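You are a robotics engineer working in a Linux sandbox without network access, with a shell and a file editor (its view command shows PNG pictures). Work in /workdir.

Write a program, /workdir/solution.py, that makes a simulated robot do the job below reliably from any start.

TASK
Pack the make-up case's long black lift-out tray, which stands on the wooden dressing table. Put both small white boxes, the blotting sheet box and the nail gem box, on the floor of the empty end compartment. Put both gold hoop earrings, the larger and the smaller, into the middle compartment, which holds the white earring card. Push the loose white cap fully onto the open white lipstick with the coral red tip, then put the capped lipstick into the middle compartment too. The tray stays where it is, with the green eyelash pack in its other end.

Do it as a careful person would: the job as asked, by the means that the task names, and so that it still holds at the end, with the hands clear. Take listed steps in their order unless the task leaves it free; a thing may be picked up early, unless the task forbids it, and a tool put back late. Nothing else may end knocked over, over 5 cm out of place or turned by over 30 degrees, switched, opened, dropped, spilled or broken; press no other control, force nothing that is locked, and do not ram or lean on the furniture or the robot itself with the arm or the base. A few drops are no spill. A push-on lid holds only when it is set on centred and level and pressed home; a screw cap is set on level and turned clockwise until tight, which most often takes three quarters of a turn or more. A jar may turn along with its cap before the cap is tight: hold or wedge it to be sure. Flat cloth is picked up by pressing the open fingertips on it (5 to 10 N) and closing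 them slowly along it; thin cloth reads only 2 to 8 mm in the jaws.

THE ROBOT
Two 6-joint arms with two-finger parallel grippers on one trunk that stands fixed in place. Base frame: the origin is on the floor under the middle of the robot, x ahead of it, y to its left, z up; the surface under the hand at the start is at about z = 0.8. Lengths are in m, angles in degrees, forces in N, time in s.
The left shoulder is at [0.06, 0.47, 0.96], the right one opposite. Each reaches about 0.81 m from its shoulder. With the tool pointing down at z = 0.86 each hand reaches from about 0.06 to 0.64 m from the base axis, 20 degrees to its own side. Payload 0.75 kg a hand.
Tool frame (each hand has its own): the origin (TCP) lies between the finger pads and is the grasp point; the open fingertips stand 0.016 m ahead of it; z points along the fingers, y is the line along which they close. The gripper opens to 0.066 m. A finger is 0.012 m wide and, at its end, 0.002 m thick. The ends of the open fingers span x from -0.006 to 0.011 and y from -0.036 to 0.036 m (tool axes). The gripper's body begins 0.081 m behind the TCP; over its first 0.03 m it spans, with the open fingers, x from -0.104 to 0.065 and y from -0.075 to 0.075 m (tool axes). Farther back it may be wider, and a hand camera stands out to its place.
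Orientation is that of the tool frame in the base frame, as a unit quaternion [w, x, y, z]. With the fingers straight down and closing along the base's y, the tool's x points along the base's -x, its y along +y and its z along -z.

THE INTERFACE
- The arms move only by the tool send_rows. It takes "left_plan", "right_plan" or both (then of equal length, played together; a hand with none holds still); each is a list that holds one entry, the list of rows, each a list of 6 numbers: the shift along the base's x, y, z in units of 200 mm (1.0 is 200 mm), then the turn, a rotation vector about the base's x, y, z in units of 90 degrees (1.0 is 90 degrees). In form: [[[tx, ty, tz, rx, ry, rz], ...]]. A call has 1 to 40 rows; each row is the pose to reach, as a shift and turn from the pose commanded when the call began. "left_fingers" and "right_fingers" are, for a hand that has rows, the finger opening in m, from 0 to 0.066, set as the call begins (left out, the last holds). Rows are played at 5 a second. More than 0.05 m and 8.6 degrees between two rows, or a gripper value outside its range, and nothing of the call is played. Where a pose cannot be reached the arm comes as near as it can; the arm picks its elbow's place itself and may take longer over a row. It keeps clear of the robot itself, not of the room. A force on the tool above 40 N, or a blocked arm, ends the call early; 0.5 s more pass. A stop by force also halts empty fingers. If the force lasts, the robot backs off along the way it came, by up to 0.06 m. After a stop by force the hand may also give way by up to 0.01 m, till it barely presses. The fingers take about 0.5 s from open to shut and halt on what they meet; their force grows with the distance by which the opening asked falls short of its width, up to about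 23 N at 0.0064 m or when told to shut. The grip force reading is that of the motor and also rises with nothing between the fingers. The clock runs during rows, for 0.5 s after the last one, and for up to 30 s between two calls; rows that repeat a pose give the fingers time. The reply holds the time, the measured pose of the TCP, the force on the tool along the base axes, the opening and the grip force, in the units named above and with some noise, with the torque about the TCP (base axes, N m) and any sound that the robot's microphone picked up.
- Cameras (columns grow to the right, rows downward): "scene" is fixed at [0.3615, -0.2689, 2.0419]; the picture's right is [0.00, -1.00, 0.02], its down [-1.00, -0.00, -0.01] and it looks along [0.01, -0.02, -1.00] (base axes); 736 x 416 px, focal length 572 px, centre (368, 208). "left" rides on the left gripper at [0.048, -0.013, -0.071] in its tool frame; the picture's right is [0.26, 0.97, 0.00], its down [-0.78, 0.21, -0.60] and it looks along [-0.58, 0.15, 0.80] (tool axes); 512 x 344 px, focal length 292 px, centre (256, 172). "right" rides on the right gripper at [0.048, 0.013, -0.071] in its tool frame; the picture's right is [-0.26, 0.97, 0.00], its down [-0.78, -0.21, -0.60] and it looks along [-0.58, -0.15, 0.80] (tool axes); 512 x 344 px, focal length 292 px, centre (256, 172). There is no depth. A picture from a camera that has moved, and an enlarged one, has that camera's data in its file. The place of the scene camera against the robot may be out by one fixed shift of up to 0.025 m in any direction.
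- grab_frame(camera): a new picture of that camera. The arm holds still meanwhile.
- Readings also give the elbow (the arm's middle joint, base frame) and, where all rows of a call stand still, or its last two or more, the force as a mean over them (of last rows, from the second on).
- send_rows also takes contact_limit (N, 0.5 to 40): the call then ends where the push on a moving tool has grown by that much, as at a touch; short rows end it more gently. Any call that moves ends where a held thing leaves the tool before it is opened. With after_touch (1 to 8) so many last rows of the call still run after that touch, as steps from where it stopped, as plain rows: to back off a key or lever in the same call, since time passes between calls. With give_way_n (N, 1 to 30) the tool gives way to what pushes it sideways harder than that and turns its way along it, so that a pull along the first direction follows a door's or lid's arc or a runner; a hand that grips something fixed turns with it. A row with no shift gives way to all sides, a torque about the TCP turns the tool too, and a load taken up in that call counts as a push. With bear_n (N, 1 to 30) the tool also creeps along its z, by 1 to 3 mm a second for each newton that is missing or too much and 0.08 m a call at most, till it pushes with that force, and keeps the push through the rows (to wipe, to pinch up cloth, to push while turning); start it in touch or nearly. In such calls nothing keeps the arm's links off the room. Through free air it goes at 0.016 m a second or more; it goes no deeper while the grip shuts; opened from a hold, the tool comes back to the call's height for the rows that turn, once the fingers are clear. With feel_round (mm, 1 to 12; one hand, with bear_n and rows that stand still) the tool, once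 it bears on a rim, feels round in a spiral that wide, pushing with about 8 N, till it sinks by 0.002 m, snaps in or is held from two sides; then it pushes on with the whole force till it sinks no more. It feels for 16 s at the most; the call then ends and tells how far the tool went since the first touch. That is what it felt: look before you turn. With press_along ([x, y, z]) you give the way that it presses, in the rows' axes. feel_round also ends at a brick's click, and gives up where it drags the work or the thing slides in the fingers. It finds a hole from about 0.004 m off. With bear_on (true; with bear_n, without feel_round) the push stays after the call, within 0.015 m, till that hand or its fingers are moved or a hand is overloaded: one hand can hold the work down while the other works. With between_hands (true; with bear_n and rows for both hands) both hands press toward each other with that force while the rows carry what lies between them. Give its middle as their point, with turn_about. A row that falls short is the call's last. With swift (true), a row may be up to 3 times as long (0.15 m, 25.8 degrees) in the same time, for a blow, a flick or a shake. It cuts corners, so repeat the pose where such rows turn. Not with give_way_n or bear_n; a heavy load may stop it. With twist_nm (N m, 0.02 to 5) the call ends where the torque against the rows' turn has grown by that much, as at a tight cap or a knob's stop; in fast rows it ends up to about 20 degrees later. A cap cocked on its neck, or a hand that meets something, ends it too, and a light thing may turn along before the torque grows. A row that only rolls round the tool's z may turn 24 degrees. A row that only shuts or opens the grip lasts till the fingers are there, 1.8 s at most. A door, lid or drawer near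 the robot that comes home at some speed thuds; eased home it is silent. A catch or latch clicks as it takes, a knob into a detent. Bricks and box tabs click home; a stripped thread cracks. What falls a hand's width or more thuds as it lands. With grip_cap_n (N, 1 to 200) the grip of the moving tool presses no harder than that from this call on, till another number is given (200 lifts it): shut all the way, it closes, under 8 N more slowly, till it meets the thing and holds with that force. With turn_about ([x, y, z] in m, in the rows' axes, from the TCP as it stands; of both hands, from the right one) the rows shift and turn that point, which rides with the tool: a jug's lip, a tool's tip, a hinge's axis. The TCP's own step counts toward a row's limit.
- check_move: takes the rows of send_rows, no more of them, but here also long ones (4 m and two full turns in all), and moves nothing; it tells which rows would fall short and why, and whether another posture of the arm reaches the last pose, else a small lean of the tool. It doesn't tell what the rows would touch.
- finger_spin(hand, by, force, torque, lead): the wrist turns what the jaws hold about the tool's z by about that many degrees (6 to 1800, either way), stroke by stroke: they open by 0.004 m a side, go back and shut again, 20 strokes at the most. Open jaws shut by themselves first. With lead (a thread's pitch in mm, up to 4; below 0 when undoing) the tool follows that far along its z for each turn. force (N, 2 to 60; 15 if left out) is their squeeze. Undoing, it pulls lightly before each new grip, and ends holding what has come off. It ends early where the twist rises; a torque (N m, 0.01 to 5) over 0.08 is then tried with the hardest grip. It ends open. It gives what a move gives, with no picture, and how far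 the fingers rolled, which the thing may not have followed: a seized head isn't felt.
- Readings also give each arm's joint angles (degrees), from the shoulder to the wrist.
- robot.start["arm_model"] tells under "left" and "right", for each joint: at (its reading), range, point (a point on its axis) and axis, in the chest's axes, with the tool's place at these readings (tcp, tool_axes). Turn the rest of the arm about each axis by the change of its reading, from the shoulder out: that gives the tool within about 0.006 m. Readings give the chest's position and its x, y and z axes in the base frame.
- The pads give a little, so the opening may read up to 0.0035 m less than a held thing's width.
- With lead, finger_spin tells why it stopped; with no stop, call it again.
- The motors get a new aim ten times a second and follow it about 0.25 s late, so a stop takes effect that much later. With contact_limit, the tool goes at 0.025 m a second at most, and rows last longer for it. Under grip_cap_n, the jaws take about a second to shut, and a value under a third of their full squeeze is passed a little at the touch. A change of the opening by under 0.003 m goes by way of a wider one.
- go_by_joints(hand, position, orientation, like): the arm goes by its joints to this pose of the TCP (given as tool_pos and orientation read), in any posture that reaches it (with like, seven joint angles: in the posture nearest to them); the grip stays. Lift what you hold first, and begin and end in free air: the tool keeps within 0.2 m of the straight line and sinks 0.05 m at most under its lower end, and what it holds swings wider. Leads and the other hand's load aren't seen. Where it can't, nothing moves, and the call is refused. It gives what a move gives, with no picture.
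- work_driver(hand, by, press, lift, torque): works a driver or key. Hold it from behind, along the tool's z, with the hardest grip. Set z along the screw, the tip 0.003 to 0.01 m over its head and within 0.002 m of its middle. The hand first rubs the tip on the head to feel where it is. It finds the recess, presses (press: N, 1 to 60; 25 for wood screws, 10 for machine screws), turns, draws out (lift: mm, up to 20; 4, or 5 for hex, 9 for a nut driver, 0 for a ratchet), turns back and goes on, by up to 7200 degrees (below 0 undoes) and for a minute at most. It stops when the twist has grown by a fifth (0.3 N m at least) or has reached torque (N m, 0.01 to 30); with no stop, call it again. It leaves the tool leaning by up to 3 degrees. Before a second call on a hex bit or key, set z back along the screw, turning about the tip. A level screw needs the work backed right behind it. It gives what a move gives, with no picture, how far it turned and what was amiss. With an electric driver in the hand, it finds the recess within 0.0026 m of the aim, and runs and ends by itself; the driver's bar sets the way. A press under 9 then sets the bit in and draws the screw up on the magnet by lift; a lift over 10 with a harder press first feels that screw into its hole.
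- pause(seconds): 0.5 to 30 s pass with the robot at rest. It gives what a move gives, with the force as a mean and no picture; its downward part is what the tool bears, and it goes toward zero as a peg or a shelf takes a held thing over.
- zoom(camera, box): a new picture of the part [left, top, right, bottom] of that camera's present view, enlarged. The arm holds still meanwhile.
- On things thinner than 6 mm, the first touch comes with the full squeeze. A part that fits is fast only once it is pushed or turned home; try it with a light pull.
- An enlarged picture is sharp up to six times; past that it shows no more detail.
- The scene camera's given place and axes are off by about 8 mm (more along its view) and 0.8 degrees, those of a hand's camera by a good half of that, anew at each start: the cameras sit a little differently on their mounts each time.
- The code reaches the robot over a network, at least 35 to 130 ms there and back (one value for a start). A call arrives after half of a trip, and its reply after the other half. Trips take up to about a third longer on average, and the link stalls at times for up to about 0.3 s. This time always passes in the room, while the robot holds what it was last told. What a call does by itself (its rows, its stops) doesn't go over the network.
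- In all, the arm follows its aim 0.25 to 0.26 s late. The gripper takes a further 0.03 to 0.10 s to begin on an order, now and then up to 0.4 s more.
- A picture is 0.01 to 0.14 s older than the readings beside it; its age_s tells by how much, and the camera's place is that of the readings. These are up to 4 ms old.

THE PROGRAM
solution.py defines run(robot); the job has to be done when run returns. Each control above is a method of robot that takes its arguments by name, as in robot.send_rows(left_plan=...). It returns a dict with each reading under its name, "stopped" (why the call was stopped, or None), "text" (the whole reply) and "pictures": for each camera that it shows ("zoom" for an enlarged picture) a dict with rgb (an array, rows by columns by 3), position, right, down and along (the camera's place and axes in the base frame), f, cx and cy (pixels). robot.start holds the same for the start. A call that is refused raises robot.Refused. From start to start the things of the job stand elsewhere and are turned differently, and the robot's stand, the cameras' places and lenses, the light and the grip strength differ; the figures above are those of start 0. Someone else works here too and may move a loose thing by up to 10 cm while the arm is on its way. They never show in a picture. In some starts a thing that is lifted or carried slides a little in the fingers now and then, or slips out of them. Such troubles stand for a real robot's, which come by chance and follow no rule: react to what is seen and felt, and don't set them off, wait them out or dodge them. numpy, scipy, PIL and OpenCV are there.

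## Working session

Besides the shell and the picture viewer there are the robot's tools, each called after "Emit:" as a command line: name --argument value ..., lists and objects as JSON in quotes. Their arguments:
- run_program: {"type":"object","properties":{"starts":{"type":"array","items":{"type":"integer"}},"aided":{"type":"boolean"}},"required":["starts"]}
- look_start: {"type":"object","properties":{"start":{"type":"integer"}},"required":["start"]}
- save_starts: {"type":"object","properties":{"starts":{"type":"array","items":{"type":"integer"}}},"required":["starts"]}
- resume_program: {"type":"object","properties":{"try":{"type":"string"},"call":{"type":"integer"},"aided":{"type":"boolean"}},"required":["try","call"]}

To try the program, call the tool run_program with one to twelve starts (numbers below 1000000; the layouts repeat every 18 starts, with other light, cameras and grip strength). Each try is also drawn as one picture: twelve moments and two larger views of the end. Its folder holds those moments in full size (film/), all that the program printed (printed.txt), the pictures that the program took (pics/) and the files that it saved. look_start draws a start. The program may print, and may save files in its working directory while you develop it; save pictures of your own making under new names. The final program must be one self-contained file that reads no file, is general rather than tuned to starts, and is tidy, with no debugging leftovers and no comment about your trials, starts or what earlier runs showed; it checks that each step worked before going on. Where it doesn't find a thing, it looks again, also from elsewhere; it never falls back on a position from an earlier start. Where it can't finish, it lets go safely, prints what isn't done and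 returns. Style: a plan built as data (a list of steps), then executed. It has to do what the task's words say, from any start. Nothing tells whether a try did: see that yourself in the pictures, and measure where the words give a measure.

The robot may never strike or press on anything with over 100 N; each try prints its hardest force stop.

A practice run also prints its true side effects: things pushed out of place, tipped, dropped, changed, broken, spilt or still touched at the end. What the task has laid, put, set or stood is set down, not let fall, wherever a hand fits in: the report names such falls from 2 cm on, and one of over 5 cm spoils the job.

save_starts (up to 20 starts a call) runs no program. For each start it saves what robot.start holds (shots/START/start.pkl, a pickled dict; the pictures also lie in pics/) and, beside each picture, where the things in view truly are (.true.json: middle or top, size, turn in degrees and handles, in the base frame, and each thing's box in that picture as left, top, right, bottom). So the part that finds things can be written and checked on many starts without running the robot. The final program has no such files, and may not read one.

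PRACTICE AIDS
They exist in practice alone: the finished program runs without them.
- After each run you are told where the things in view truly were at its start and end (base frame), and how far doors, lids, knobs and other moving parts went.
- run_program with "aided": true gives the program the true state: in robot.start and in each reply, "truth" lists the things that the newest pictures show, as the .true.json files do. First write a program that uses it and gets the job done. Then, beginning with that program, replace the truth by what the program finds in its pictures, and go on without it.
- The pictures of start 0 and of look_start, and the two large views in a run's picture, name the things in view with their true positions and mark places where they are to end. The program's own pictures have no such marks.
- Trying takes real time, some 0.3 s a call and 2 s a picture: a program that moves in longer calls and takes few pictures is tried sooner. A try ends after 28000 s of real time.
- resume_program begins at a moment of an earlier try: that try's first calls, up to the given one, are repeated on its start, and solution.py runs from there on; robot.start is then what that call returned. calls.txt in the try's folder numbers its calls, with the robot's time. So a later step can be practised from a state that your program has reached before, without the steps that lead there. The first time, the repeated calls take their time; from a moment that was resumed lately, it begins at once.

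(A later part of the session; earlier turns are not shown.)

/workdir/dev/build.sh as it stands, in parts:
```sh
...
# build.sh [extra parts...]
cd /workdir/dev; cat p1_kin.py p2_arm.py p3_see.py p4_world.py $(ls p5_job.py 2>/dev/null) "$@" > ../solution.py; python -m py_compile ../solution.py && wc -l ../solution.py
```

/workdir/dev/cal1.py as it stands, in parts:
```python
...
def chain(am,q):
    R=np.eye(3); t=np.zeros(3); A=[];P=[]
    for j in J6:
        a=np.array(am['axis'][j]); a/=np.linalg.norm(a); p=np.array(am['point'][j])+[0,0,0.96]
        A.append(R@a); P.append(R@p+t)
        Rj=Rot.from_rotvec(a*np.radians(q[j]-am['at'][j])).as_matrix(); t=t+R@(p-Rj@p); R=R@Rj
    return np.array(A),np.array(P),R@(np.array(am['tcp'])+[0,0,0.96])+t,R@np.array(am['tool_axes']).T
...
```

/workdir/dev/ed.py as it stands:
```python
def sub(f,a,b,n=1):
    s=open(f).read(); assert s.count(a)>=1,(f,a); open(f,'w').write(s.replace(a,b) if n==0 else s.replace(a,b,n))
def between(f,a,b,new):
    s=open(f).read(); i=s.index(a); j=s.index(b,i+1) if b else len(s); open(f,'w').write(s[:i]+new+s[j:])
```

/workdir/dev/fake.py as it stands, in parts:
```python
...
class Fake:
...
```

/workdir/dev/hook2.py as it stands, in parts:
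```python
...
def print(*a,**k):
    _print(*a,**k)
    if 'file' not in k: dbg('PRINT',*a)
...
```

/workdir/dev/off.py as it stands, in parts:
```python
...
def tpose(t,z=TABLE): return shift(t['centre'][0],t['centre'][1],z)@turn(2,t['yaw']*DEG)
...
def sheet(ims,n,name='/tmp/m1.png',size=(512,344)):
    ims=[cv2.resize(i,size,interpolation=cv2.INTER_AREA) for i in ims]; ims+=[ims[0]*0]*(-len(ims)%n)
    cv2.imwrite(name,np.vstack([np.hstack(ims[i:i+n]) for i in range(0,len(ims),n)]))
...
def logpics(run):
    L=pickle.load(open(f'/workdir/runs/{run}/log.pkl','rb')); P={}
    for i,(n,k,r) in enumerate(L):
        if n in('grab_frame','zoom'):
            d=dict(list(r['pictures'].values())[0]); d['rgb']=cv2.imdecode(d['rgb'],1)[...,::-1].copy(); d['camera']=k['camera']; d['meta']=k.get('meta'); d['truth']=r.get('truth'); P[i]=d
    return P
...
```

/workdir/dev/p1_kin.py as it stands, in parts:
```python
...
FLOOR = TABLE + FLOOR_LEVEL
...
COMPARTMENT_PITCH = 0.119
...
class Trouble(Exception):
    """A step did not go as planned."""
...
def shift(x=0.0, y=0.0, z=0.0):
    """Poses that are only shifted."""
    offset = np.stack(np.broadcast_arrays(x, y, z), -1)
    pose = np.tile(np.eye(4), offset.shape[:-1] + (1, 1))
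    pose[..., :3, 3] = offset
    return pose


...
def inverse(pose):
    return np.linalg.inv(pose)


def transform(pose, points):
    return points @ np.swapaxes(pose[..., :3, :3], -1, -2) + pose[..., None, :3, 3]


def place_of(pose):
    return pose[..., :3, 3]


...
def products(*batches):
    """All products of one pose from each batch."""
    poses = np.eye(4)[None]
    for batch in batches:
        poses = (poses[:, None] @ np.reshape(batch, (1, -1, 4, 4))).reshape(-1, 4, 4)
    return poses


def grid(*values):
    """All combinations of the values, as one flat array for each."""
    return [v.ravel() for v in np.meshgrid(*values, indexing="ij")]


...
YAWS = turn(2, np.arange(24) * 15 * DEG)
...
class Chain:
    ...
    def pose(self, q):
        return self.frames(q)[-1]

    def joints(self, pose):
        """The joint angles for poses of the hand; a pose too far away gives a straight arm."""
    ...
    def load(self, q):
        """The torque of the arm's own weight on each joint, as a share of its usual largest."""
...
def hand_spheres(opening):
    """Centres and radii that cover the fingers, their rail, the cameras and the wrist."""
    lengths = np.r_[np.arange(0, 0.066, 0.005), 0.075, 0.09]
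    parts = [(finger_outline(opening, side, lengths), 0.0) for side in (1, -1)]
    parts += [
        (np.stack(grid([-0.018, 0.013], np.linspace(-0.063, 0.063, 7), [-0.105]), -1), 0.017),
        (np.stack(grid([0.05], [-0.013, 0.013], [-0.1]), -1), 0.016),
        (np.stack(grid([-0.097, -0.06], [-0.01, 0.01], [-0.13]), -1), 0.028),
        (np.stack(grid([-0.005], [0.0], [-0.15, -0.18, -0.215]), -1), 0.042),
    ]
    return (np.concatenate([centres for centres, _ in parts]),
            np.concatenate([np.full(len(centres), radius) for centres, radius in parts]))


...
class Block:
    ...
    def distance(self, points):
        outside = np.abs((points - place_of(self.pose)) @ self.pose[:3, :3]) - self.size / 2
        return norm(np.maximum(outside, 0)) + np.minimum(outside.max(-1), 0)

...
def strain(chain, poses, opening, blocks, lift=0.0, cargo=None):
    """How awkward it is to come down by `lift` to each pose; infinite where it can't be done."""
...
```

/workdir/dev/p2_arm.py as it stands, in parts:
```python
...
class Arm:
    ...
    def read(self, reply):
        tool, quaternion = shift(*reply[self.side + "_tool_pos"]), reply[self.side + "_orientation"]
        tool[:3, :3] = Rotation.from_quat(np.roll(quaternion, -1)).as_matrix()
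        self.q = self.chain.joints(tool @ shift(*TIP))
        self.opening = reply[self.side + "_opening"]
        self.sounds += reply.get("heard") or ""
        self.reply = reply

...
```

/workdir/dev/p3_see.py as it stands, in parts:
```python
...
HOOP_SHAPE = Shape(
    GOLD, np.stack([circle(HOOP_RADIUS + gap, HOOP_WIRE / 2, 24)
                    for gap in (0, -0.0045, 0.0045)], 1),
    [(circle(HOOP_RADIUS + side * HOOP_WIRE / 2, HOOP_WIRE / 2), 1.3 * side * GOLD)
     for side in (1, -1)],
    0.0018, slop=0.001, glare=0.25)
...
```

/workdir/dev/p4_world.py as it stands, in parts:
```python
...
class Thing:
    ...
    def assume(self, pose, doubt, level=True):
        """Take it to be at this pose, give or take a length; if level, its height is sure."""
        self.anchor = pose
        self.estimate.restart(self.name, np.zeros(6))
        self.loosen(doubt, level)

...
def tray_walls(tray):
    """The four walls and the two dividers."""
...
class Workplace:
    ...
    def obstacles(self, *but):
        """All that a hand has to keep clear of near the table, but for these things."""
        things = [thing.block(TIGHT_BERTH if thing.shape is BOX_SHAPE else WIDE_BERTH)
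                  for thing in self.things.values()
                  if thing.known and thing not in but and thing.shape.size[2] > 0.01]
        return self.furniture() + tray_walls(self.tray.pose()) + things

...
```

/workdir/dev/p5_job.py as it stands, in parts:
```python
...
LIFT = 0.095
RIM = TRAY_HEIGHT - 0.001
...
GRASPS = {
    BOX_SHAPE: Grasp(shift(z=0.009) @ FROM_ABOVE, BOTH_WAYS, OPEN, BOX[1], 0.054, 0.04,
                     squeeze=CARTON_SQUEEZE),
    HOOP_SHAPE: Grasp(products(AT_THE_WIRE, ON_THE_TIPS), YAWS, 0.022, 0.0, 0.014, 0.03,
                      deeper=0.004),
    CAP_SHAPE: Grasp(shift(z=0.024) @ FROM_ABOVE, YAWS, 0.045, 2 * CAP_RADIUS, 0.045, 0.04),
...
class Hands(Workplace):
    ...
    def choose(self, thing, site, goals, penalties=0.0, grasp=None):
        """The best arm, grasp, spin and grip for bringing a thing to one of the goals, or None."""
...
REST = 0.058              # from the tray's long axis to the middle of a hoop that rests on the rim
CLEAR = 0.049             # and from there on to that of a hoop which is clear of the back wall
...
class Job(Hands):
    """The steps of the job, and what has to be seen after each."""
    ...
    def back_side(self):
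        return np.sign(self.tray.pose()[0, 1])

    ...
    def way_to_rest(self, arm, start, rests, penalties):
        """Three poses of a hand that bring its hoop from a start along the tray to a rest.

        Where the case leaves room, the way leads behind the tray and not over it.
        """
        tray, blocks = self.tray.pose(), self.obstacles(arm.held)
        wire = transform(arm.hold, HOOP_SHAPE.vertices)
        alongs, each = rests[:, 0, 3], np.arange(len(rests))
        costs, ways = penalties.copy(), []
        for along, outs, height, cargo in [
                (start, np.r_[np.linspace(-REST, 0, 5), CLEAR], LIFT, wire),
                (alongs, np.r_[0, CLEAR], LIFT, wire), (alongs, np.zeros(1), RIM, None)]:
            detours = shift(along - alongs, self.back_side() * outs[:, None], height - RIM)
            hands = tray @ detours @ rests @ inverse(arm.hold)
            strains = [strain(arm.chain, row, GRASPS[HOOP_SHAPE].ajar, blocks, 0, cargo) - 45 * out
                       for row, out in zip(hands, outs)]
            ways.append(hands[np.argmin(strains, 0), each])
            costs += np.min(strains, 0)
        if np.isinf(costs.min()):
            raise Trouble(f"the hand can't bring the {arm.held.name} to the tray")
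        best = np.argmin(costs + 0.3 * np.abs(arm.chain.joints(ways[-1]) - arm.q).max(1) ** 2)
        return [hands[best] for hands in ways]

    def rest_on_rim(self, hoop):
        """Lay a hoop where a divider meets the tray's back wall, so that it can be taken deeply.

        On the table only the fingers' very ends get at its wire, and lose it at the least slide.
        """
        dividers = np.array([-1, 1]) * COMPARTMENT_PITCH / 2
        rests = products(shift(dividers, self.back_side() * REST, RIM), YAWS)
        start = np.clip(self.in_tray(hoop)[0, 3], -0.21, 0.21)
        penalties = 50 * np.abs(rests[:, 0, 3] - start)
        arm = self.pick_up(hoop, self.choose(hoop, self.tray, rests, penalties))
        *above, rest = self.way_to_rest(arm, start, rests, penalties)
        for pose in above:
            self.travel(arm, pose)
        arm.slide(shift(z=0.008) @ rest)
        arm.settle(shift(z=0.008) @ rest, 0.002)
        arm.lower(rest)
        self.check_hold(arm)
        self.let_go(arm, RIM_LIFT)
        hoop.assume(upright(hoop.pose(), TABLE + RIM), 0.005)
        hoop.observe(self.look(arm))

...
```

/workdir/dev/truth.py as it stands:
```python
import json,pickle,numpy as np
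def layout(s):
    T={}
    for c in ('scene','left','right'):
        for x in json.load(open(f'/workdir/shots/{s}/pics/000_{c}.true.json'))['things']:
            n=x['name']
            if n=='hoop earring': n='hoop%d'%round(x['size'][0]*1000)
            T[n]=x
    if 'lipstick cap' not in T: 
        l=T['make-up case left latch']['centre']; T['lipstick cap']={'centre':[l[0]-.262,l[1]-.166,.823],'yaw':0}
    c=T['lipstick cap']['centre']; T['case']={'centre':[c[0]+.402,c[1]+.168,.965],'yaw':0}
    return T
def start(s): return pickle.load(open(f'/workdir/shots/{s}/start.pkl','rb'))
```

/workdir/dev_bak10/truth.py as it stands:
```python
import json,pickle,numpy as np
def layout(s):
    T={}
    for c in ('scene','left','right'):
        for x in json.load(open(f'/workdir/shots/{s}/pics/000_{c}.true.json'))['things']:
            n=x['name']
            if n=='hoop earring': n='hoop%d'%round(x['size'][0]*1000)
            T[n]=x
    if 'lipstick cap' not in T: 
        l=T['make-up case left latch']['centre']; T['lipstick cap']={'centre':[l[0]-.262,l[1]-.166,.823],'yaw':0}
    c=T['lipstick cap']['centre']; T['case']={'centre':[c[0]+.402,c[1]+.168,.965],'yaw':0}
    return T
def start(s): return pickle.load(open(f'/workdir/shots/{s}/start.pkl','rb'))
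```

```bash
cd /workdir/dev; cp -r /workdir/dev /workdir/dev_bak10 2>/dev/null; cat > /tmp/e1.py <<'EOF'
from ed import sub
sub('p1_kin.py','''    """Centres and radii that cover the fingers, their rail, the cameras and the wrist."""
''','''    """Centres and radii that cover the fingers, their sweep, rail, cameras and the wrist."""
''')
sub('p1_kin.py','''    parts += [
        (np.stack(grid([-0.018''','''    parts += [
        (np.stack(grid([0.0], np.linspace(-0.5, 0.5, 18) * opening, [0.0]), -1), 0.0),
        (np.stack(grid([-0.018''')
s=open('p5_job.py').read()
a=s.index("        tray, blocks = self.tray.pose(), self.obstacles(arm.held)\n        wire = transform(arm.hold")
b=s.index("    def rest_on_rim")
s=s[:a]+'''        blocks, alongs = self.obstacles(arm.held), rests[:, 0, 3]
        wire = transform(arm.hold, HOOP_SHAPE.vertices)

        @functools.cache
        def stops(along, out, height):
            detours = shift(0 if along is None else along - alongs, self.back_side() * out, height)
            hands = self.tray.pose() @ detours @ rests @ inverse(arm.hold)
            cargo = wire if height else None
            return hands, strain(arm.chain, hands, GRASPS[HOOP_SHAPE].ajar, blocks, 0, cargo)

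        outs = np.r_[np.linspace(-REST, 0, 5), CLEAR]
        lanes = [[stops(start, out, LIFT - RIM), stops(None, max(out, 0), LIFT - RIM),
                  stops(None, 0, 0)] for out in outs]
'''+s[b:]
print(s[a-400:a+1200])
EOF
cat sim2.sh; cat build.sh
```

```text
#!/bin/bash
(python sim.py 'range(0,9)' "$@" > /tmp/s1.txt 2>&1 &  python sim.py 'range(9,18)' "$@" > /tmp/s2.txt 2>&1; wait); cat /tmp/s1.txt /tmp/s2.txt | sed 's/While trying to//; s/ | /|/g' | cut -c1-260
#!/bin/bash
# build.sh [extra parts...]
cd /workdir/dev; cat p1_kin.py p2_arm.py p3_see.py p4_world.py $(ls p5_job.py 2>/dev/null) "$@" > ../solution.py; python -m py_compile ../solution.py && wc -l ../solution.py
```

```bash
cd /workdir/dev; cat > /tmp/e1.py <<'EOF'
from ed import sub
sub('p1_kin.py','''    """Centres and radii that cover the fingers, their rail, the cameras and the wrist."""
''','''    """Centres and radii that cover the fingers, the gap they close, rail, cameras and wrist."""
''')
sub('p1_kin.py','''    parts += [
        (np.stack(grid([-0.018''','''    parts += [
        (np.stack(grid([0.0], np.linspace(-0.5, 0.5, 18) * opening, [0.0]), -1), 0.0),
        (np.stack(grid([-0.018''')
s=open('p5_job.py').read()
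a=s.index("        Where the case leaves room, the way leads behind")
b=s.index("    def rest_on_rim")
s=s[:a]+'''        Where the case leaves room all along, the way leads behind the tray and not over it.
        """
        blocks, wire = self.obstacles(arm.held), transform(arm.hold, HOOP_SHAPE.vertices)
        lanes = np.r_[np.linspace(-REST, 0, 5), CLEAR][:, None]
        costs, ways = penalties, []
        for back, outs, height, cargo in [(start - rests[:, 0, 3], lanes, LIFT, wire),
                                          (0, np.maximum(lanes, 0), LIFT, wire),
                                          (0, 0 * lanes, RIM, None)]:
            detours = shift(back, self.back_side() * outs, height - RIM)
            ways.append(self.tray.pose() @ detours @ rests @ inverse(arm.hold))
            costs = costs - 45 * outs + [strain(arm.chain, hands, GRASPS[HOOP_SHAPE].ajar, blocks,
                                                0, cargo) for hands in ways[-1]]
        if np.isinf(costs.min()):
            raise Trouble(f"the hand can't bring the {arm.held.name} to the tray")
        costs += 0.3 * np.abs(arm.chain.joints(ways[-1]) - arm.q).max(-1) ** 2
        return [hands[np.unravel_index(costs.argmin(), costs.shape)] for hands in ways]

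'''+s[b:]
open('p5_job.py','w').write(s)
EOF
PYTHONPATH=. python /tmp/e1.py; time ./sim2.sh '[0]'
```

```text
0 0 OK t=254 cpu 10 ready r|r0|r15|r15|way 107,107|r5|r0|way 58,58|ROLL -115|OVER second hoop 33/359 roll -115|r0|r0
1 0 OK t=268 cpu 10 ready lr|l0|l0|l0|way 58,58|l0|r0|way 58,58|r5|r0
2 0 OK t=265 cpu 10 ready lr|l0|l0|l15|way 58,58|l5|r5|way 107,107|r5|r15
3 0 OK t=335 cpu 13 ready lr|l5|l0|l0|way 58,58|l5|r20|way 58,58|l5|r0| put the capped lipstick into the middle compartment: the hand can't bring the lipstick to its place.|r20
4 0 OK t=265 cpu 10 ready lr|l10|l0|l30|way 58,58|r10|r15|way 29,58|r15|TIGHT None 0.42 ends [0.54 0.42]|r0
5 0 OK t=263 cpu 9 TIGHT None 0.32 ends [0.09 1.  ]|ready lr|l0|l0|l25|way 58,58|ROLL -104|r5|r5|way 58,58|r0|r0
6 0 OK t=347 cpu 12 ready lr|l10|r0|l10|r0|l10|way 58,58|r5|r0|way 58,58|r5|r10
7 0 OK t=260 cpu 9 ready l|l0|l0|l5|way 107,107|l5|l25|TIGHT None 0.43 ends [0.7  0.52]|way 58,58|l5|l0
8 0 OK t=268 cpu 8 ready lr|l10|l0|l30|way 58,58|r5|r5|way 58,58|r0|r0
9 0 OK t=323 cpu 13 ready lr|l5|r0|l5|r0|l0|way 58,58|l5|r0|way 58,58|r5|r0
10 0 OK t=284 cpu 11 ready lr|l0|l0|l20|way 58,58|r5|r0|way 107,107|r5|r25
11 0 OK t=281 cpu 9 ready lr|l0|l0|l25|way 58,58|l20|r0|way 58,58|r5|r0
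12 0 OK t=273 cpu 10 ready lr|l5|l0|l25|way 58,58|r5|r15|way 58,58|r5|r0
13 0 OK t=270 cpu 10 ready lr|l0|l0|l25|way 107,107|r5|r0|way 107,107|r0|r0
14 0 OK t=272 cpu 9 ready lr|l0|l0|l10|way 58,58|l10|r5|way 58,58|r5|r10
15 0 OK t=271 cpu 10 TIGHT None 0.35 ends [-0.41  1.  ]|ready lr|l5|l0|l25|way 107,107|l5|r0|way 58,58|r5|r0
16 0 OK t=327 cpu 13 ready lr|l5|r0|l5|r0|l0|way 107,107|r5|r0|way 107,107|ROLL -114|r5|r10
17 0 OK t=279 cpu 9 ready lr|l10|l5|l35|way 58,58|r5|r10|way 58,58|r5|r0
real	1m36.213s
user	2m58.942s
sys	0m5.814s
```

```bash
cd /workdir/dev; cat sim.py; cat t_beh.py; cat x_lean2.py
```

```text
"""logic-level simulation: perfect kinematics, truth instead of vision"""
from off import *
import off
exec(open('/workdir/dev/p5_job.py').read())
from truth import *
from fake import Fake
NAMES=dict(zip(['first box','second box','first hoop','second hoop','cap','lipstick'],['blotting sheet box','nail gem box','hoop60','hoop62','lipstick cap','lipstick']))
refine_case=lambda p,c: c
off.refine_case=refine_case
ROUTE=Arm.route
def simulate(s,seed=0,jitter=0.0,verbose=False):
    rng=np.random.default_rng(seed); T=layout(s); rob=Fake(s); log=[]
    Arm.PLAY=np.full(6,1e-6); Arm.PLAY_BY_LOAD=Arm.SAG_BY_LOAD=np.zeros(6); Arm.learn_play=lambda *a: None
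    names=dict(NAMES)
    if seed%2: names['first box'],names['second box']=names['second box'],names['first box']
    if seed//2%2: names['first hoop'],names['second hoop']=names['second hoop'],names['first hoop']
    true={n:tpose(T[t]) for n,t in names.items()}; tray=tpose(T['lift-out tray']); true['tray']=tray; true['earring card']=tpose(T.get('earring card',T['lift-out tray']),FLOOR)
    case=tpose(T['case'])@shift(z=.2275)
    if jitter:
        n=list(names)[rng.integers(6)]
        for _ in range(100):
            a=rng.uniform(0,7); p=shift(jitter*np.cos(a),jitter*np.sin(a))@true[n]; r=.045 if 'box' in n else .03 if 'hoop' in n else .012
            if Block(tray,np.r_[TRAY_OUTER,.1]).distance(place_of(p))>r+.01 and Block(case,CASE).distance(place_of(p))>r+.01 and p[0,3]>T['lipstick cap']['centre'][0]-.06+r and all(norm(place_of(p)-place_of(true[m]))>r+.05 for m in names if m!=n): true[n]=p; log.append('moved %s to %s'%(n,place_of(p)[:2])); break
    class J(Job):
        def find_tray(j):
            j.case=case; j.tray.assume(tray,.001)
            for a in j.arms: j.park(a)
        def place_case(j): pass
        def study_fingers(j,*a): return True
        def study_card(j,arm,shun): j.card.assume(true['earring card'],.001); j.go_and_see([arm],*j.top_views(MIDDLE,[.2])); return [(arm.first_picture,arm.q)]
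        def spot(j,thing,pic,place,*a): return Sighting(true[thing.name],None,1,1)
        def leads(j,thing): yield place_of(true[thing.name])
        def holds(j,arm): return True
        def best_goal(j,arm,site,*a):
            r=Job.best_goal(j,arm,site,*a)
            if 0: log.append('g%s d%.0f'%((place_of(r)[:2]*1e3).round(),1e3*j.card.block().distance(place_of(site.pose()@r@inverse(arm.hold)))))
            return r
        def note_slide(j,arm): pass
        def way_to_rest(j,arm,*a):
            r=Job.way_to_rest(j,arm,*a); log.append('way '+','.join('%.0f'%(1e3*j.back_side()*(inverse(j.tray.pose())@h@arm.hold)[1,3]) for h in r[:2])); return r
        def release(j,arm): t=arm.held; Job.release(j,arm); true[t.name]=t.pose()
        def push_box_aside(j,b): Job.push_box_aside(j,b); true[b.name]=shift(*rng.normal(0,.0007,2))@b.pose()
        def pick_up(j,t,c):
            if c: log.append('%s%.0f'%(c[0].side[0],lean_of(c[3])/DEG))
            j.w=GRASPS[t.shape].width; return Job.pick_up(j,t,c)
    j=J(rob)
    def route(a,goal,blocks,cargo):
        P=ROUTE(a,goal,blocks,cargo); X=a.chain.pose(np.r_[[a.q],P])[:,0,3]; o=X[[0,-1]].min()-X.min(); f=room(a.chain,P,a.opening,blocks[1:2],cargo)[:,0].min() if len(blocks)>2 else 1
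        g=room(a.chain,P,a.opening,blocks,cargo).min(0)
        if g.min()<0 and verbose: log.append('NEG %s %s'%(a.held and a.held.name,g))
        if a.held and 'hoop' in a.held.name and abs(goal-a.q)[5]>100*DEG: log.append('ROLL %.0f'%((goal-a.q)[5]/DEG))
        if a.held and o>.03: log.append('OVER %s %.0f/%.0f roll %.0f'%(a.held.name,o*1e3,X.min()*1e3,(goal-a.q)[5]/DEG))
        if f<.45: log.append('TIGHT %s %.2f ends %s'%(a.held and a.held.name,f,room(a.chain,np.array([a.q,goal]),a.opening,blocks[1:2],cargo)[:,0]))
        return P
    Arm.route=route
    for st in PLAN: st.action=getattr(J,st.action.__name__)
    def observe(t,pic,*a,**k): return not (t.shape is LIPSTICK_SHAPE and any('snap' in a.sounds for a in j.arms))
    Thing.observe=observe
    def setf(a,o,*q): a.opening_=max(o,getattr(j,'w',0)) if o==0 else o; a.opening=a.opening_; rob.r=dict(rob.r); rob.r[a.side+'_opening']=a.opening
    Arm.set_fingers=setf
    def press(a,f): a.sounds='snap'
    Arm.press=press
    G=globals(); G['print']=lambda *a: log.append(' '.join(map(str,a))); G['Job_']=Job
    t0=time.time(); j.get_ready(); log.append('ready '+''.join(a.side[0] for a in j.ready_arms)); ok=not execute(j,PLAN)
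    for a in j.arms: j.park(a)
    del G['print']; print(s,seed,'OK' if ok else 'FAIL','t=%.0f'%rob.t,'cpu %.0f'%(time.time()-t0),' | '.join(l[:120] for l in log),flush=True)
if __name__=='__main__':
    for s in eval(sys.argv[1]):
        for seed in eval(sys.argv[2]): simulate(s,seed,float(sys.argv[3]) if len(sys.argv)>3 else 0,len(sys.argv)>4)
from off import *
exec(open('/workdir/dev/p5_job.py').read())
from truth import *
from fake import Fake
for s in eval(sys.argv[1]):
    T=layout(s); j=Job(Fake(s)); tray=tpose(T['lift-out tray']); j.case=tpose(T['case'])@shift(z=.2275); j.tray.assume(tray,.001); j.card.assume(tpose(T.get('earring card',T['lift-out tray']),FLOOR),.001)
    for a in j.arms: a.calibrated=True
    h=j.things['first hoop']; sd=j.back_side(); rests=products(shift(np.array([-1,1])*COMPARTMENT_PITCH/2,sd*REST,RIM),YAWS); out=[]
    for al in(-.15,-.09,.09,.15):
        gap=j.case_block().distance(transform(tray,np.array([[al,sd*.0715,.05]])))[0]; o='%3.0f:'%(gap*1e3)
        for d in(.036,.048):
            h.assume(tray@shift(al,sd*(.0715+d)),.001); o+='-' if gap<d+.03 else 'N' if j.choose(h,j.tray,rests,50*abs(rests[:,0,3]-al)) is None else 'Y'
        away=tray@shift(al,sd*.0705,.054)@turn(2,sd*90*DEG)
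        try: a,sl=j.choose_pusher(h,[away@shift(-.012),away@shift(.02)],RIM_LIFT); o+=' push%2.0f'%(lean_of(sl)/DEG)
        except Trouble: o+=' push--'
        out.append(o)
    print(s,' | '.join(out),flush=True)

DROPS=Counter(); RNG=None
def tname_(t): return 'hoop%d'%round(t['size'][0]*1000)
def landed(job,key):
    t=PX.T[key]; tr=PX.T['lift-out tray']; T=shift(*tr['centre'][:2],TABLE)@turn(2,yaw_of(job.tray.pose())); p=transform(inverse(T),np.array([t['centre']]))[0]*[1,job.back_side(),1]
    return mm(p),'tilt',t['tilt'],'tray',tr['centre'][:2],tr['yaw']
KEY={}
_w=Job.way_to_rest
def way_to_rest(job,arm,*x):
    global RNG
    r=_w(job,arm,*x); st=job.robot.start; thing=arm.held
    if RNG is None: RNG=np.random.default_rng(int(abs(st['left_tool_pos'][0])*1e4)+int(abs(st['right_contact_force'][0])*10)+9)
    KEY.setdefault(thing.name,tname_(truth_of(thing.name,thing.place())))
    if DROPS[thing.name]<1:
        DROPS[thing.name]+=1; job.travel(arm,r[0]); ps=arm.line(arm.q,arm.posture(r[1]),.004); arm.follow(ps[:1+int(len(ps)*RNG.uniform(.25,.85))])
        at=mm(place_of(inverse(job.tray.pose())@arm.pose()@arm.hold)*[1,job.back_side(),1])
        arm.set_fingers(.01); arm.set_fingers(0); dbg('DROPPED',KEY[thing.name],at); job.check_hold(arm)
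    return r
Job.way_to_rest=way_to_rest
def told(name):
    f=getattr(Workplace,name)
    def w(job,thing,*a):
        r=f(job,thing,*a)
        if thing.fallen and thing.name in KEY: dbg('LANDED',KEY[thing.name],name,r,mm(place_of(job.in_tray(thing)))*[1,job.back_side(),1],'%.0f'%(lean_of(thing.pose())/DEG),'true',*landed(job,KEY[thing.name]))
        return r
    setattr(Workplace,name,w)
for n in('search_tumbled','search_leaning','search_level','search_table'): told(n)
traced(Job,'lay_down')
_se=Workplace.search; LOST=[]
def search(job,thing):
    if LOST: raise Trouble('lost before')
    try: _se(job,thing)
    except Trouble: LOST.append(1); raise
Workplace.search=search
```

```bash
cd /workdir/dev; cat > t_str.py <<'EOF'
from off import *
exec(open('/workdir/dev/p5_job.py').read())
from truth import *
from fake import Fake
HS=hand_spheres
def old(opening):
    c,r=HS(opening); n=2*4*16; keep=np.r_[np.arange(n),np.arange(n+18,len(c))]; return c[keep],r[keep]
def straddles(j,t,c):
    hand=t.pose()@c[2]@c[3]; pts=transform(hand,np.stack(grid([0.],np.linspace(-.5,.5,60)*c[1].opening,[0.,-.01]),-1))
    return min(w.distance(pts).min() for w in tray_walls(j.tray.pose()))<0
for s in eval(sys.argv[1]):
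    T=layout(s); j=Job(Fake(s)); tray=tpose(T['lift-out tray']); j.case=tpose(T['case'])@shift(z=.2275); j.tray.assume(tray,.001); j.card.assume(tpose(T.get('earring card',T['lift-out tray']),FLOOR),.001)
    for a in j.arms: a.calibrated=True
    h=j.things['first hoop']; sd=j.back_side(); rests=products(shift(np.array([-1,1])*COMPARTMENT_PITCH/2,sd*REST,RIM),YAWS); out=[]
    P=[(al,.102,0) for al in(-.16,-.1,.1,.16)]+[(.21,0,0),(-.21,.03,0),(0,-.102,0),(.143,.036,.003),(.095,-.036,.003),(.119,0,.01),(-.143,.036,.025)]
    for al,ac,z in P:
        o=''
        h.assume(tray@shift(al,sd*ac,z),.001)
        for f in(old,HS):
            hand_spheres=f; c=j.choose(h,j.tray,rests,50*abs(rests[:,0,3]-al)); o+='N' if c is None else 'S' if straddles(j,h,c) else 'y'
        out.append(o)
    print(s,' '.join(out),flush=True)
EOF
(python t_str.py 'range(0,9)' > /tmp/a.txt & python t_str.py 'range(9,18)' > /tmp/b.txt; wait); cat /tmp/a.txt /tmp/b.txt
```

```text
0 yy yy yy yy yy yy yy yy yy yy yy
1 yy NN yy yy yy yy yy yy yy yy yy
2 yy NN yy yy yy yy NN yy yy yy yy
3 yy yy NN yy yy yy yy yy yy yy yy
4 yy yy NN NN yy yy yy yy yy yy yy
5 yy yy NN NN yy yy yy yy yy yy yy
6 yy yy NN yy yy yy yy yy yy yy yy
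7 yy yy yy yy yy yy yy yy yy yy yy
8 yy yy NN NN yy yy yy yy yy yy yy
9 yy yy yy yy yy yy NN yy yy yy yy
10 yy NN yy yy yy yy yy yy yy yy yy
11 yy NN yy yy yy yy yy yy yy yy yy
12 yy NN yy yy yy yy yy yy yy yy yy
13 yy yy yy yy yy yy yy yy yy yy yy
14 yy yy NN yy yy yy yy yy yy yy yy
15 yy yy yy yy yy yy yy yy yy yy yy
16 yy yy yy yy yy yy NN yy yy yy yy
17 yy NN NN NN yy yy yy yy yy yy yy
```

```bash
cd /workdir/dev; sed -i 's/^    P=\[.*/    P=[(al,ac,0) for al in(.12,.135,.1413,.15,-.14) for ac in(.0995,.1015)]/' t_str.py; sed -i 's/pts=transform(hand,np.stack(grid(\[0.\],np.linspace(-.5,.5,60)\*c\[1\].opening,\[0.,-.01\]),-1))/pts=transform(hand,np.stack(grid([0.],np.linspace(-.5,.5,60)*c[1].opening,[0.,-.01,-.03]),-1))/' t_str.py;  (python t_str.py 'range(0,9)' > /tmp/a.txt & python t_str.py 'range(9,18)' > /tmp/b.txt; wait); cat /tmp/a.txt /tmp/b.txt; grep -n "choose\|RING\|err" ../runs/045_start1/debug.txt | sed -n '/^.*\[30[0-9] /p' | cut -c1-200
```

```text
0 yy yy yy yy yy yy yy yy yy yy
1 yy yy yy yy yy yy yy yy yy yy
2 yy yy yy yy yy yy yy yy yy yy
3 yy yy yy yy yy yy yy yy yy yy
4 NN NN NN NN NN NN NN NN yy yy
5 NN NN NN NN NN NN NN NN yy yy
6 yy yy yy yy yy yy yy yy yy yy
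7 yy yy yy yy yy yy yy yy yy yy
8 NN NN NN NN NN NN NN NN yy yy
9 yy yy yy yy yy yy yy yy yy yy
10 yy yy yy yy yy yy yy yy yy yy
11 yy yy yy yy yy yy yy yy yy yy
12 yy yy yy yy yy yy yy yy yy yy
13 yy yy yy yy yy yy yy yy yy yy
14 NN NN NN NN yy yy yy yy yy yy
15 yy yy yy yy yy yy yy yy yy yy
16 yy yy yy yy yy yy yy yy yy yy
17 NN NN NN NN NN NN NN NN yy yy
374:[300 538]   obs right first hoop OK 1.05/0.85 moved [ 0.3 -0.   0.7] at [ 410.8 -130.1  800.6] err [-3.2  1.  -0.8] tyaw 139 yaw -59 ttilt 180 lean 2
375:[300 538]   obs left first hoop OK 1.00/0.81 moved [-0.2 -0.6  0.3] at [ 410.3 -130.3  800.9] err [-3.7  0.8 -0.4] tyaw 139 yaw -59 ttilt 180 lean 2
376:[300 538]   obs right first hoop OK 0.90/1.00 moved [-0.2  0.4 -0.5] at [ 410.5 -130.   800.5] err [-3.5  1.  -0.9] tyaw 139 yaw -59 ttilt 180 lean 3
381:[300 538]   choose first hoop ('right', 'lean -0', array([ 46.28,  46.38,  74.47,   1.02,  61.56, -45.17]))
383:[302 550]   obs right first hoop OK 1.14/1.00 moved [-0.   0.1  0.2] at [ 410.5 -130.   800.6] err [-3.5  1.1 -0.7] tyaw 139 yaw -59 ttilt 180 lean 2
385:[305 554]   obs right first hoop OK 1.22/0.80 moved [-0.  -0.1 -0. ] at [ 410.3 -130.   800.6] err [-3.6  1.  -0.7] tyaw 139 yaw -59 ttilt 180 lean 2
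```

```bash
cd /workdir/dev; cat > /tmp/t1.py <<'EOF'
import sys; sys.path.insert(0,'/workdir/dev')
from off import *
L=pickle.load(open('/workdir/runs/045_start1/log.pkl','rb'))
P=logpics('045_start1')
idx=[i for i in P if 285<i<330]
print(idx)
tr=None
for i in range(290,325):
    n,k,r=L[i][:3]
    for t in r.get('truth',[]) or []:
        if t['name']=='lift-out tray': tr=t
    if i in P and P[i]['meta']:
        m=P[i]['meta']; T=tpose(tr); h=inverse(T)@m['hand']
        print(i,n,k.get('camera'),'tray',tr['centre'],tr['yaw'],'hand',place_of(h)*1e3,'y',h[:3,1],'z',h[:3,2],m['opening'])
    elif 'right_opening' in r: print(i,n,r['right_tool_pos'],r['right_opening'],r['right_contact_force'],r.get('stopped'),r.get('heard'))
ims=[P[i]['rgb'][...,::-1] for i in idx if i>298][:6]
sheet(ims,3)
EOF
python /tmp/t1.py
```

```text
[286, 288, 290, 293, 296, 300, 302, 305, 319, 321, 324, 328]
290 grab_frame left tray [0.334, 0.027, 0.826] -99.0 hand [-166.44    8.58  162.65] y [0.58 0.81 0.  ] z [-0.  0. -1.] 0.066
291 send_rows [0.0856, -0.2012, 1.0533] 0.066 [1.6, 3.5, -2.3] None None
292 send_rows [0.3752, -0.2112, 0.9845] 0.066 [-12.3, -7.3, -3.0] None None
293 grab_frame right tray [0.334, 0.027, 0.826] -99.0 hand [225.26  77.45 165.69] y [-0.36 -0.93  0.01] z [-0.2   0.06 -0.98] 0.066
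294 send_rows [0.0877, -0.2007, 1.0466] 0.066 [-0.8, -7.7, -7.7] None None
295 send_rows [0.0873, -0.2003, 1.0474] 0.066 [1.0, -5.3, -3.8] None None
296 grab_frame left tray [0.334, 0.027, 0.826] -99.0 hand [ 66.93  71.37 161.42] y [0.33 0.86 0.39] z [ 0.14  0.36 -0.92] 0.066
297 send_rows [0.0872, -0.2001, 1.0477] 0.066 [0.7, -3.8, -2.3] None None
298 send_rows [0.3829, -0.072, 0.9906] 0.066 [-12.2, -19.3, -6.0] None None
299 send_rows [0.4018, -0.0654, 0.9864] 0.066 [-12.6, -20.9, -6.4] None None
300 grab_frame right tray [0.334, 0.027, 0.826] -99.0 hand [ 75.99  86.47 172.95] y [0.71 0.57 0.41] z [ 0.18  0.41 -0.89] 0.066
301 send_rows [0.3838, -0.1319, 0.9155] 0.066 [15.3, 15.5, 0.2] None None
302 grab_frame right tray [0.334, 0.027, 0.826] -99.0 hand [149.52  71.88  96.56] y [ 0.17 -0.98  0.04] z [ 0.04 -0.04 -1.  ] 0.066
303 send_rows [0.384, -0.1322, 0.9159] 0.0221 [6.2, 5.7, -5.6] None None
304 send_rows [0.3863, -0.1308, 0.8519] 0.0221 [2.0, 2.6, 6.2] None None
305 grab_frame right tray [0.334, 0.027, 0.826] -99.0 hand [148.1   73.09  32.89] y [ 0.17 -0.98  0.04] z [ 0.01 -0.04 -1.  ] 0.0221
306 send_rows [0.3852, -0.1312, 0.8397] 0.0221 [3.4, 1.6, 6.1] None None
307 send_rows [0.3852, -0.1307, 0.8281] 0.0221 [3.6, 2.2, 5.0] None None
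308 send_rows [0.3868, -0.1319, 0.8203] 0.0221 [-8.0, -10.5, 11.4] None None
309 send_rows [0.3869, -0.1318, 0.8203] 0.0223 [-8.9, -10.3, 8.8] None None
310 send_rows [0.3858, -0.1297, 0.8209] 0.0034 [-3.8, -5.1, 7.1] None None
311 send_rows [0.3854, -0.1315, 0.9095] 0.0024 [-0.3, 1.9, -10.6] None None
312 send_rows [0.3438, -0.1391, 0.915] 0.0024 [13.2, 14.4, -2.5] None None
313 send_rows [0.3576, -0.0605, 0.916] 0.0022 [-12.1, -18.2, -5.4] None None
314 send_rows [0.3576, -0.0599, 0.8789] 0.0024 [0.5, 1.8, 3.3] None None
315 send_rows [0.3586, -0.0609, 0.8694] 0.0024 [1.5, 3.7, 2.8] None None
316 send_rows [0.3585, -0.0608, 0.8674] 0.0144 [4.1, 5.0, 3.9] None None
317 send_rows [0.3574, -0.0608, 0.9244] 0.0144 [0.1, 0.3, -8.8] None None
318 send_rows [0.3573, -0.0606, 0.9275] 0.0658 [-1.7, -2.0, -8.1] None None
319 grab_frame right tray [0.219, 0.02, 0.852] -55.0 hand [143.3   66.97 108.21] y [ 0.02 -1.   -0.  ] z [-0.01  0.   -1.  ] 0.0658
320 send_rows [0.3626, -0.067, 0.9165] 0.0658 [-0.7, 0.2, 5.0] None None
321 grab_frame right tray [0.219, 0.02, 0.852] -55.0 hand [151.72  68.18  97.34] y [ 0.29 -0.96 -0.  ] z [-0.  0. -1.] 0.0658
322 send_rows [0.3625, -0.0672, 0.9161] 0.0144 [1.5, 1.5, 5.4] None None
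323 send_rows [0.3638, -0.0671, 0.8996] 0.0144 [1.9, 2.8, 5.7] None None
324 grab_frame right tray [0.219, 0.02, 0.852] -55.0 hand [152.48  68.89  80.48] y [ 0.28 -0.96 -0.  ] z [ 0.  0. -1.] 0.0144
```

```bash
cd /workdir/dev; cat > /tmp/t2.py <<'EOF'
import sys; sys.path.insert(0,'/workdir/dev')
from off import *
exec(open('/workdir/dev/p5_job.py').read())
from truth import *
from fake import Fake
HS=hand_spheres
def old(opening):
    c,r=HS(opening); n=2*4*16; keep=np.r_[np.arange(n),np.arange(n+18,len(c))]; return c[keep],r[keep]
T=layout(1); j=Job(Fake(1)); tray=tpose(T['lift-out tray']); j.case=tpose(T['case'])@shift(z=.2275); j.tray.assume(tray,.001); j.card.assume(tpose(T['earring card'],FLOOR),.001)
h=j.things['first hoop']; h.assume(tray@shift(.1413,.1015,.0005),.001); g=GRASPS[HOOP_SHAPE]
takes=products(shift(z=g.deeper)@h.pose(),g.spins,g.grips)
pts=transform(takes,np.stack(grid([0.],np.linspace(-.5,.5,60)*g.opening,[0.]),-1))
S=np.min([w.distance(pts).min(1) for w in tray_walls(tray)],0)<0
for f in(old,HS):
    hand_spheres=f; c=strain(j.arms[1].chain,takes,g.opening,j.obstacles(h),LIFT); ok=np.isfinite(c)
    print(f.__name__,'usable',ok.sum(),'of them astride',(ok&S).sum(),'best',c.min(),'best astride',c[S].min())
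EOF
python /tmp/t2.py
```

```text
old usable 6 of them astride 0 best 3.233610030768366 best astride inf
hand_spheres usable 6 of them astride 0 best 3.233610030768366 best astride inf
```

```bash
cd /workdir/dev; sed -i 's/hand_spheres=f;/sys.modules["off"].hand_spheres=f;/' /tmp/t2.py t_str.py; python /tmp/t2.py; sed -i 's/^    P=\[.*/    P=[(al,.102,0) for al in(-.16,-.14,-.1,.1,.14,.16)]+[(.21,0,0),(-.21,.03,0),(0,-.102,0),(.143,.036,.003),(.095,-.036,.003),(.119,0,.01),(-.143,.036,.025)]/' t_str.py; (python t_str.py 'range(0,9)' > /tmp/a.txt & python t_str.py 'range(9,18)' > /tmp/b.txt; wait); cat /tmp/a.txt /tmp/b.txt
```

```text
old usable 40 of them astride 34 best 2.2301193480920882 best astride 2.2301193480920882
hand_spheres usable 6 of them astride 0 best 3.233610030768366 best astride inf
0 Sy Sy Sy yy yy yy yy yy yy yy yy yy yy
1 yy Sy SN Sy Sy yy yy yy yy yy yy yy yy
2 yy yy SN yy yy yy yy yy SN yy yy yy yy
3 yy yy Sy SN Sy yy yy yy yy yy yy yy yy
4 yy yy yy NN NN NN yy yy yy yy yy yy yy
5 yy Sy Sy NN NN NN yy yy yy yy yy yy yy
6 yy yy Sy SN Sy yy yy yy yy yy yy yy yy
7 yy yy Sy yy yy yy yy yy yy yy yy yy yy
8 yy yy Sy NN NN NN yy yy yy yy yy yy yy
9 yy Sy Sy yy yy yy yy yy SN yy yy yy yy
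10 yy Sy SN yy yy yy yy yy Sy yy yy yy yy
11 yy Sy SN Sy Sy yy yy yy yy yy yy yy yy
12 yy yy SN Sy Sy yy yy yy yy yy yy yy yy
13 yy yy yy Sy Sy yy yy yy yy yy yy yy yy
14 yy yy Sy SN Sy yy yy yy yy yy yy yy yy
15 yy yy yy yy yy yy yy yy Sy yy yy yy yy
16 yy yy yy yy yy yy yy yy NN yy yy yy yy
17 yy yy SN NN NN NN yy Sy yy yy yy yy yy
```

```bash
cd /workdir/dev; ./build.sh; awk 'length>100' ../solution.py; grep -n "dbg\|truth\|pickle\|open(" ../solution.py; python -m pyflakes ../solution.py 2>/dev/null; cp ../solution.py ../clean_046.py; rm -rf ../dev_bak10; mkdir ../dev_bak10; cp p*.py ../dev_bak10/
```

```text
2005 ../solution.py
```

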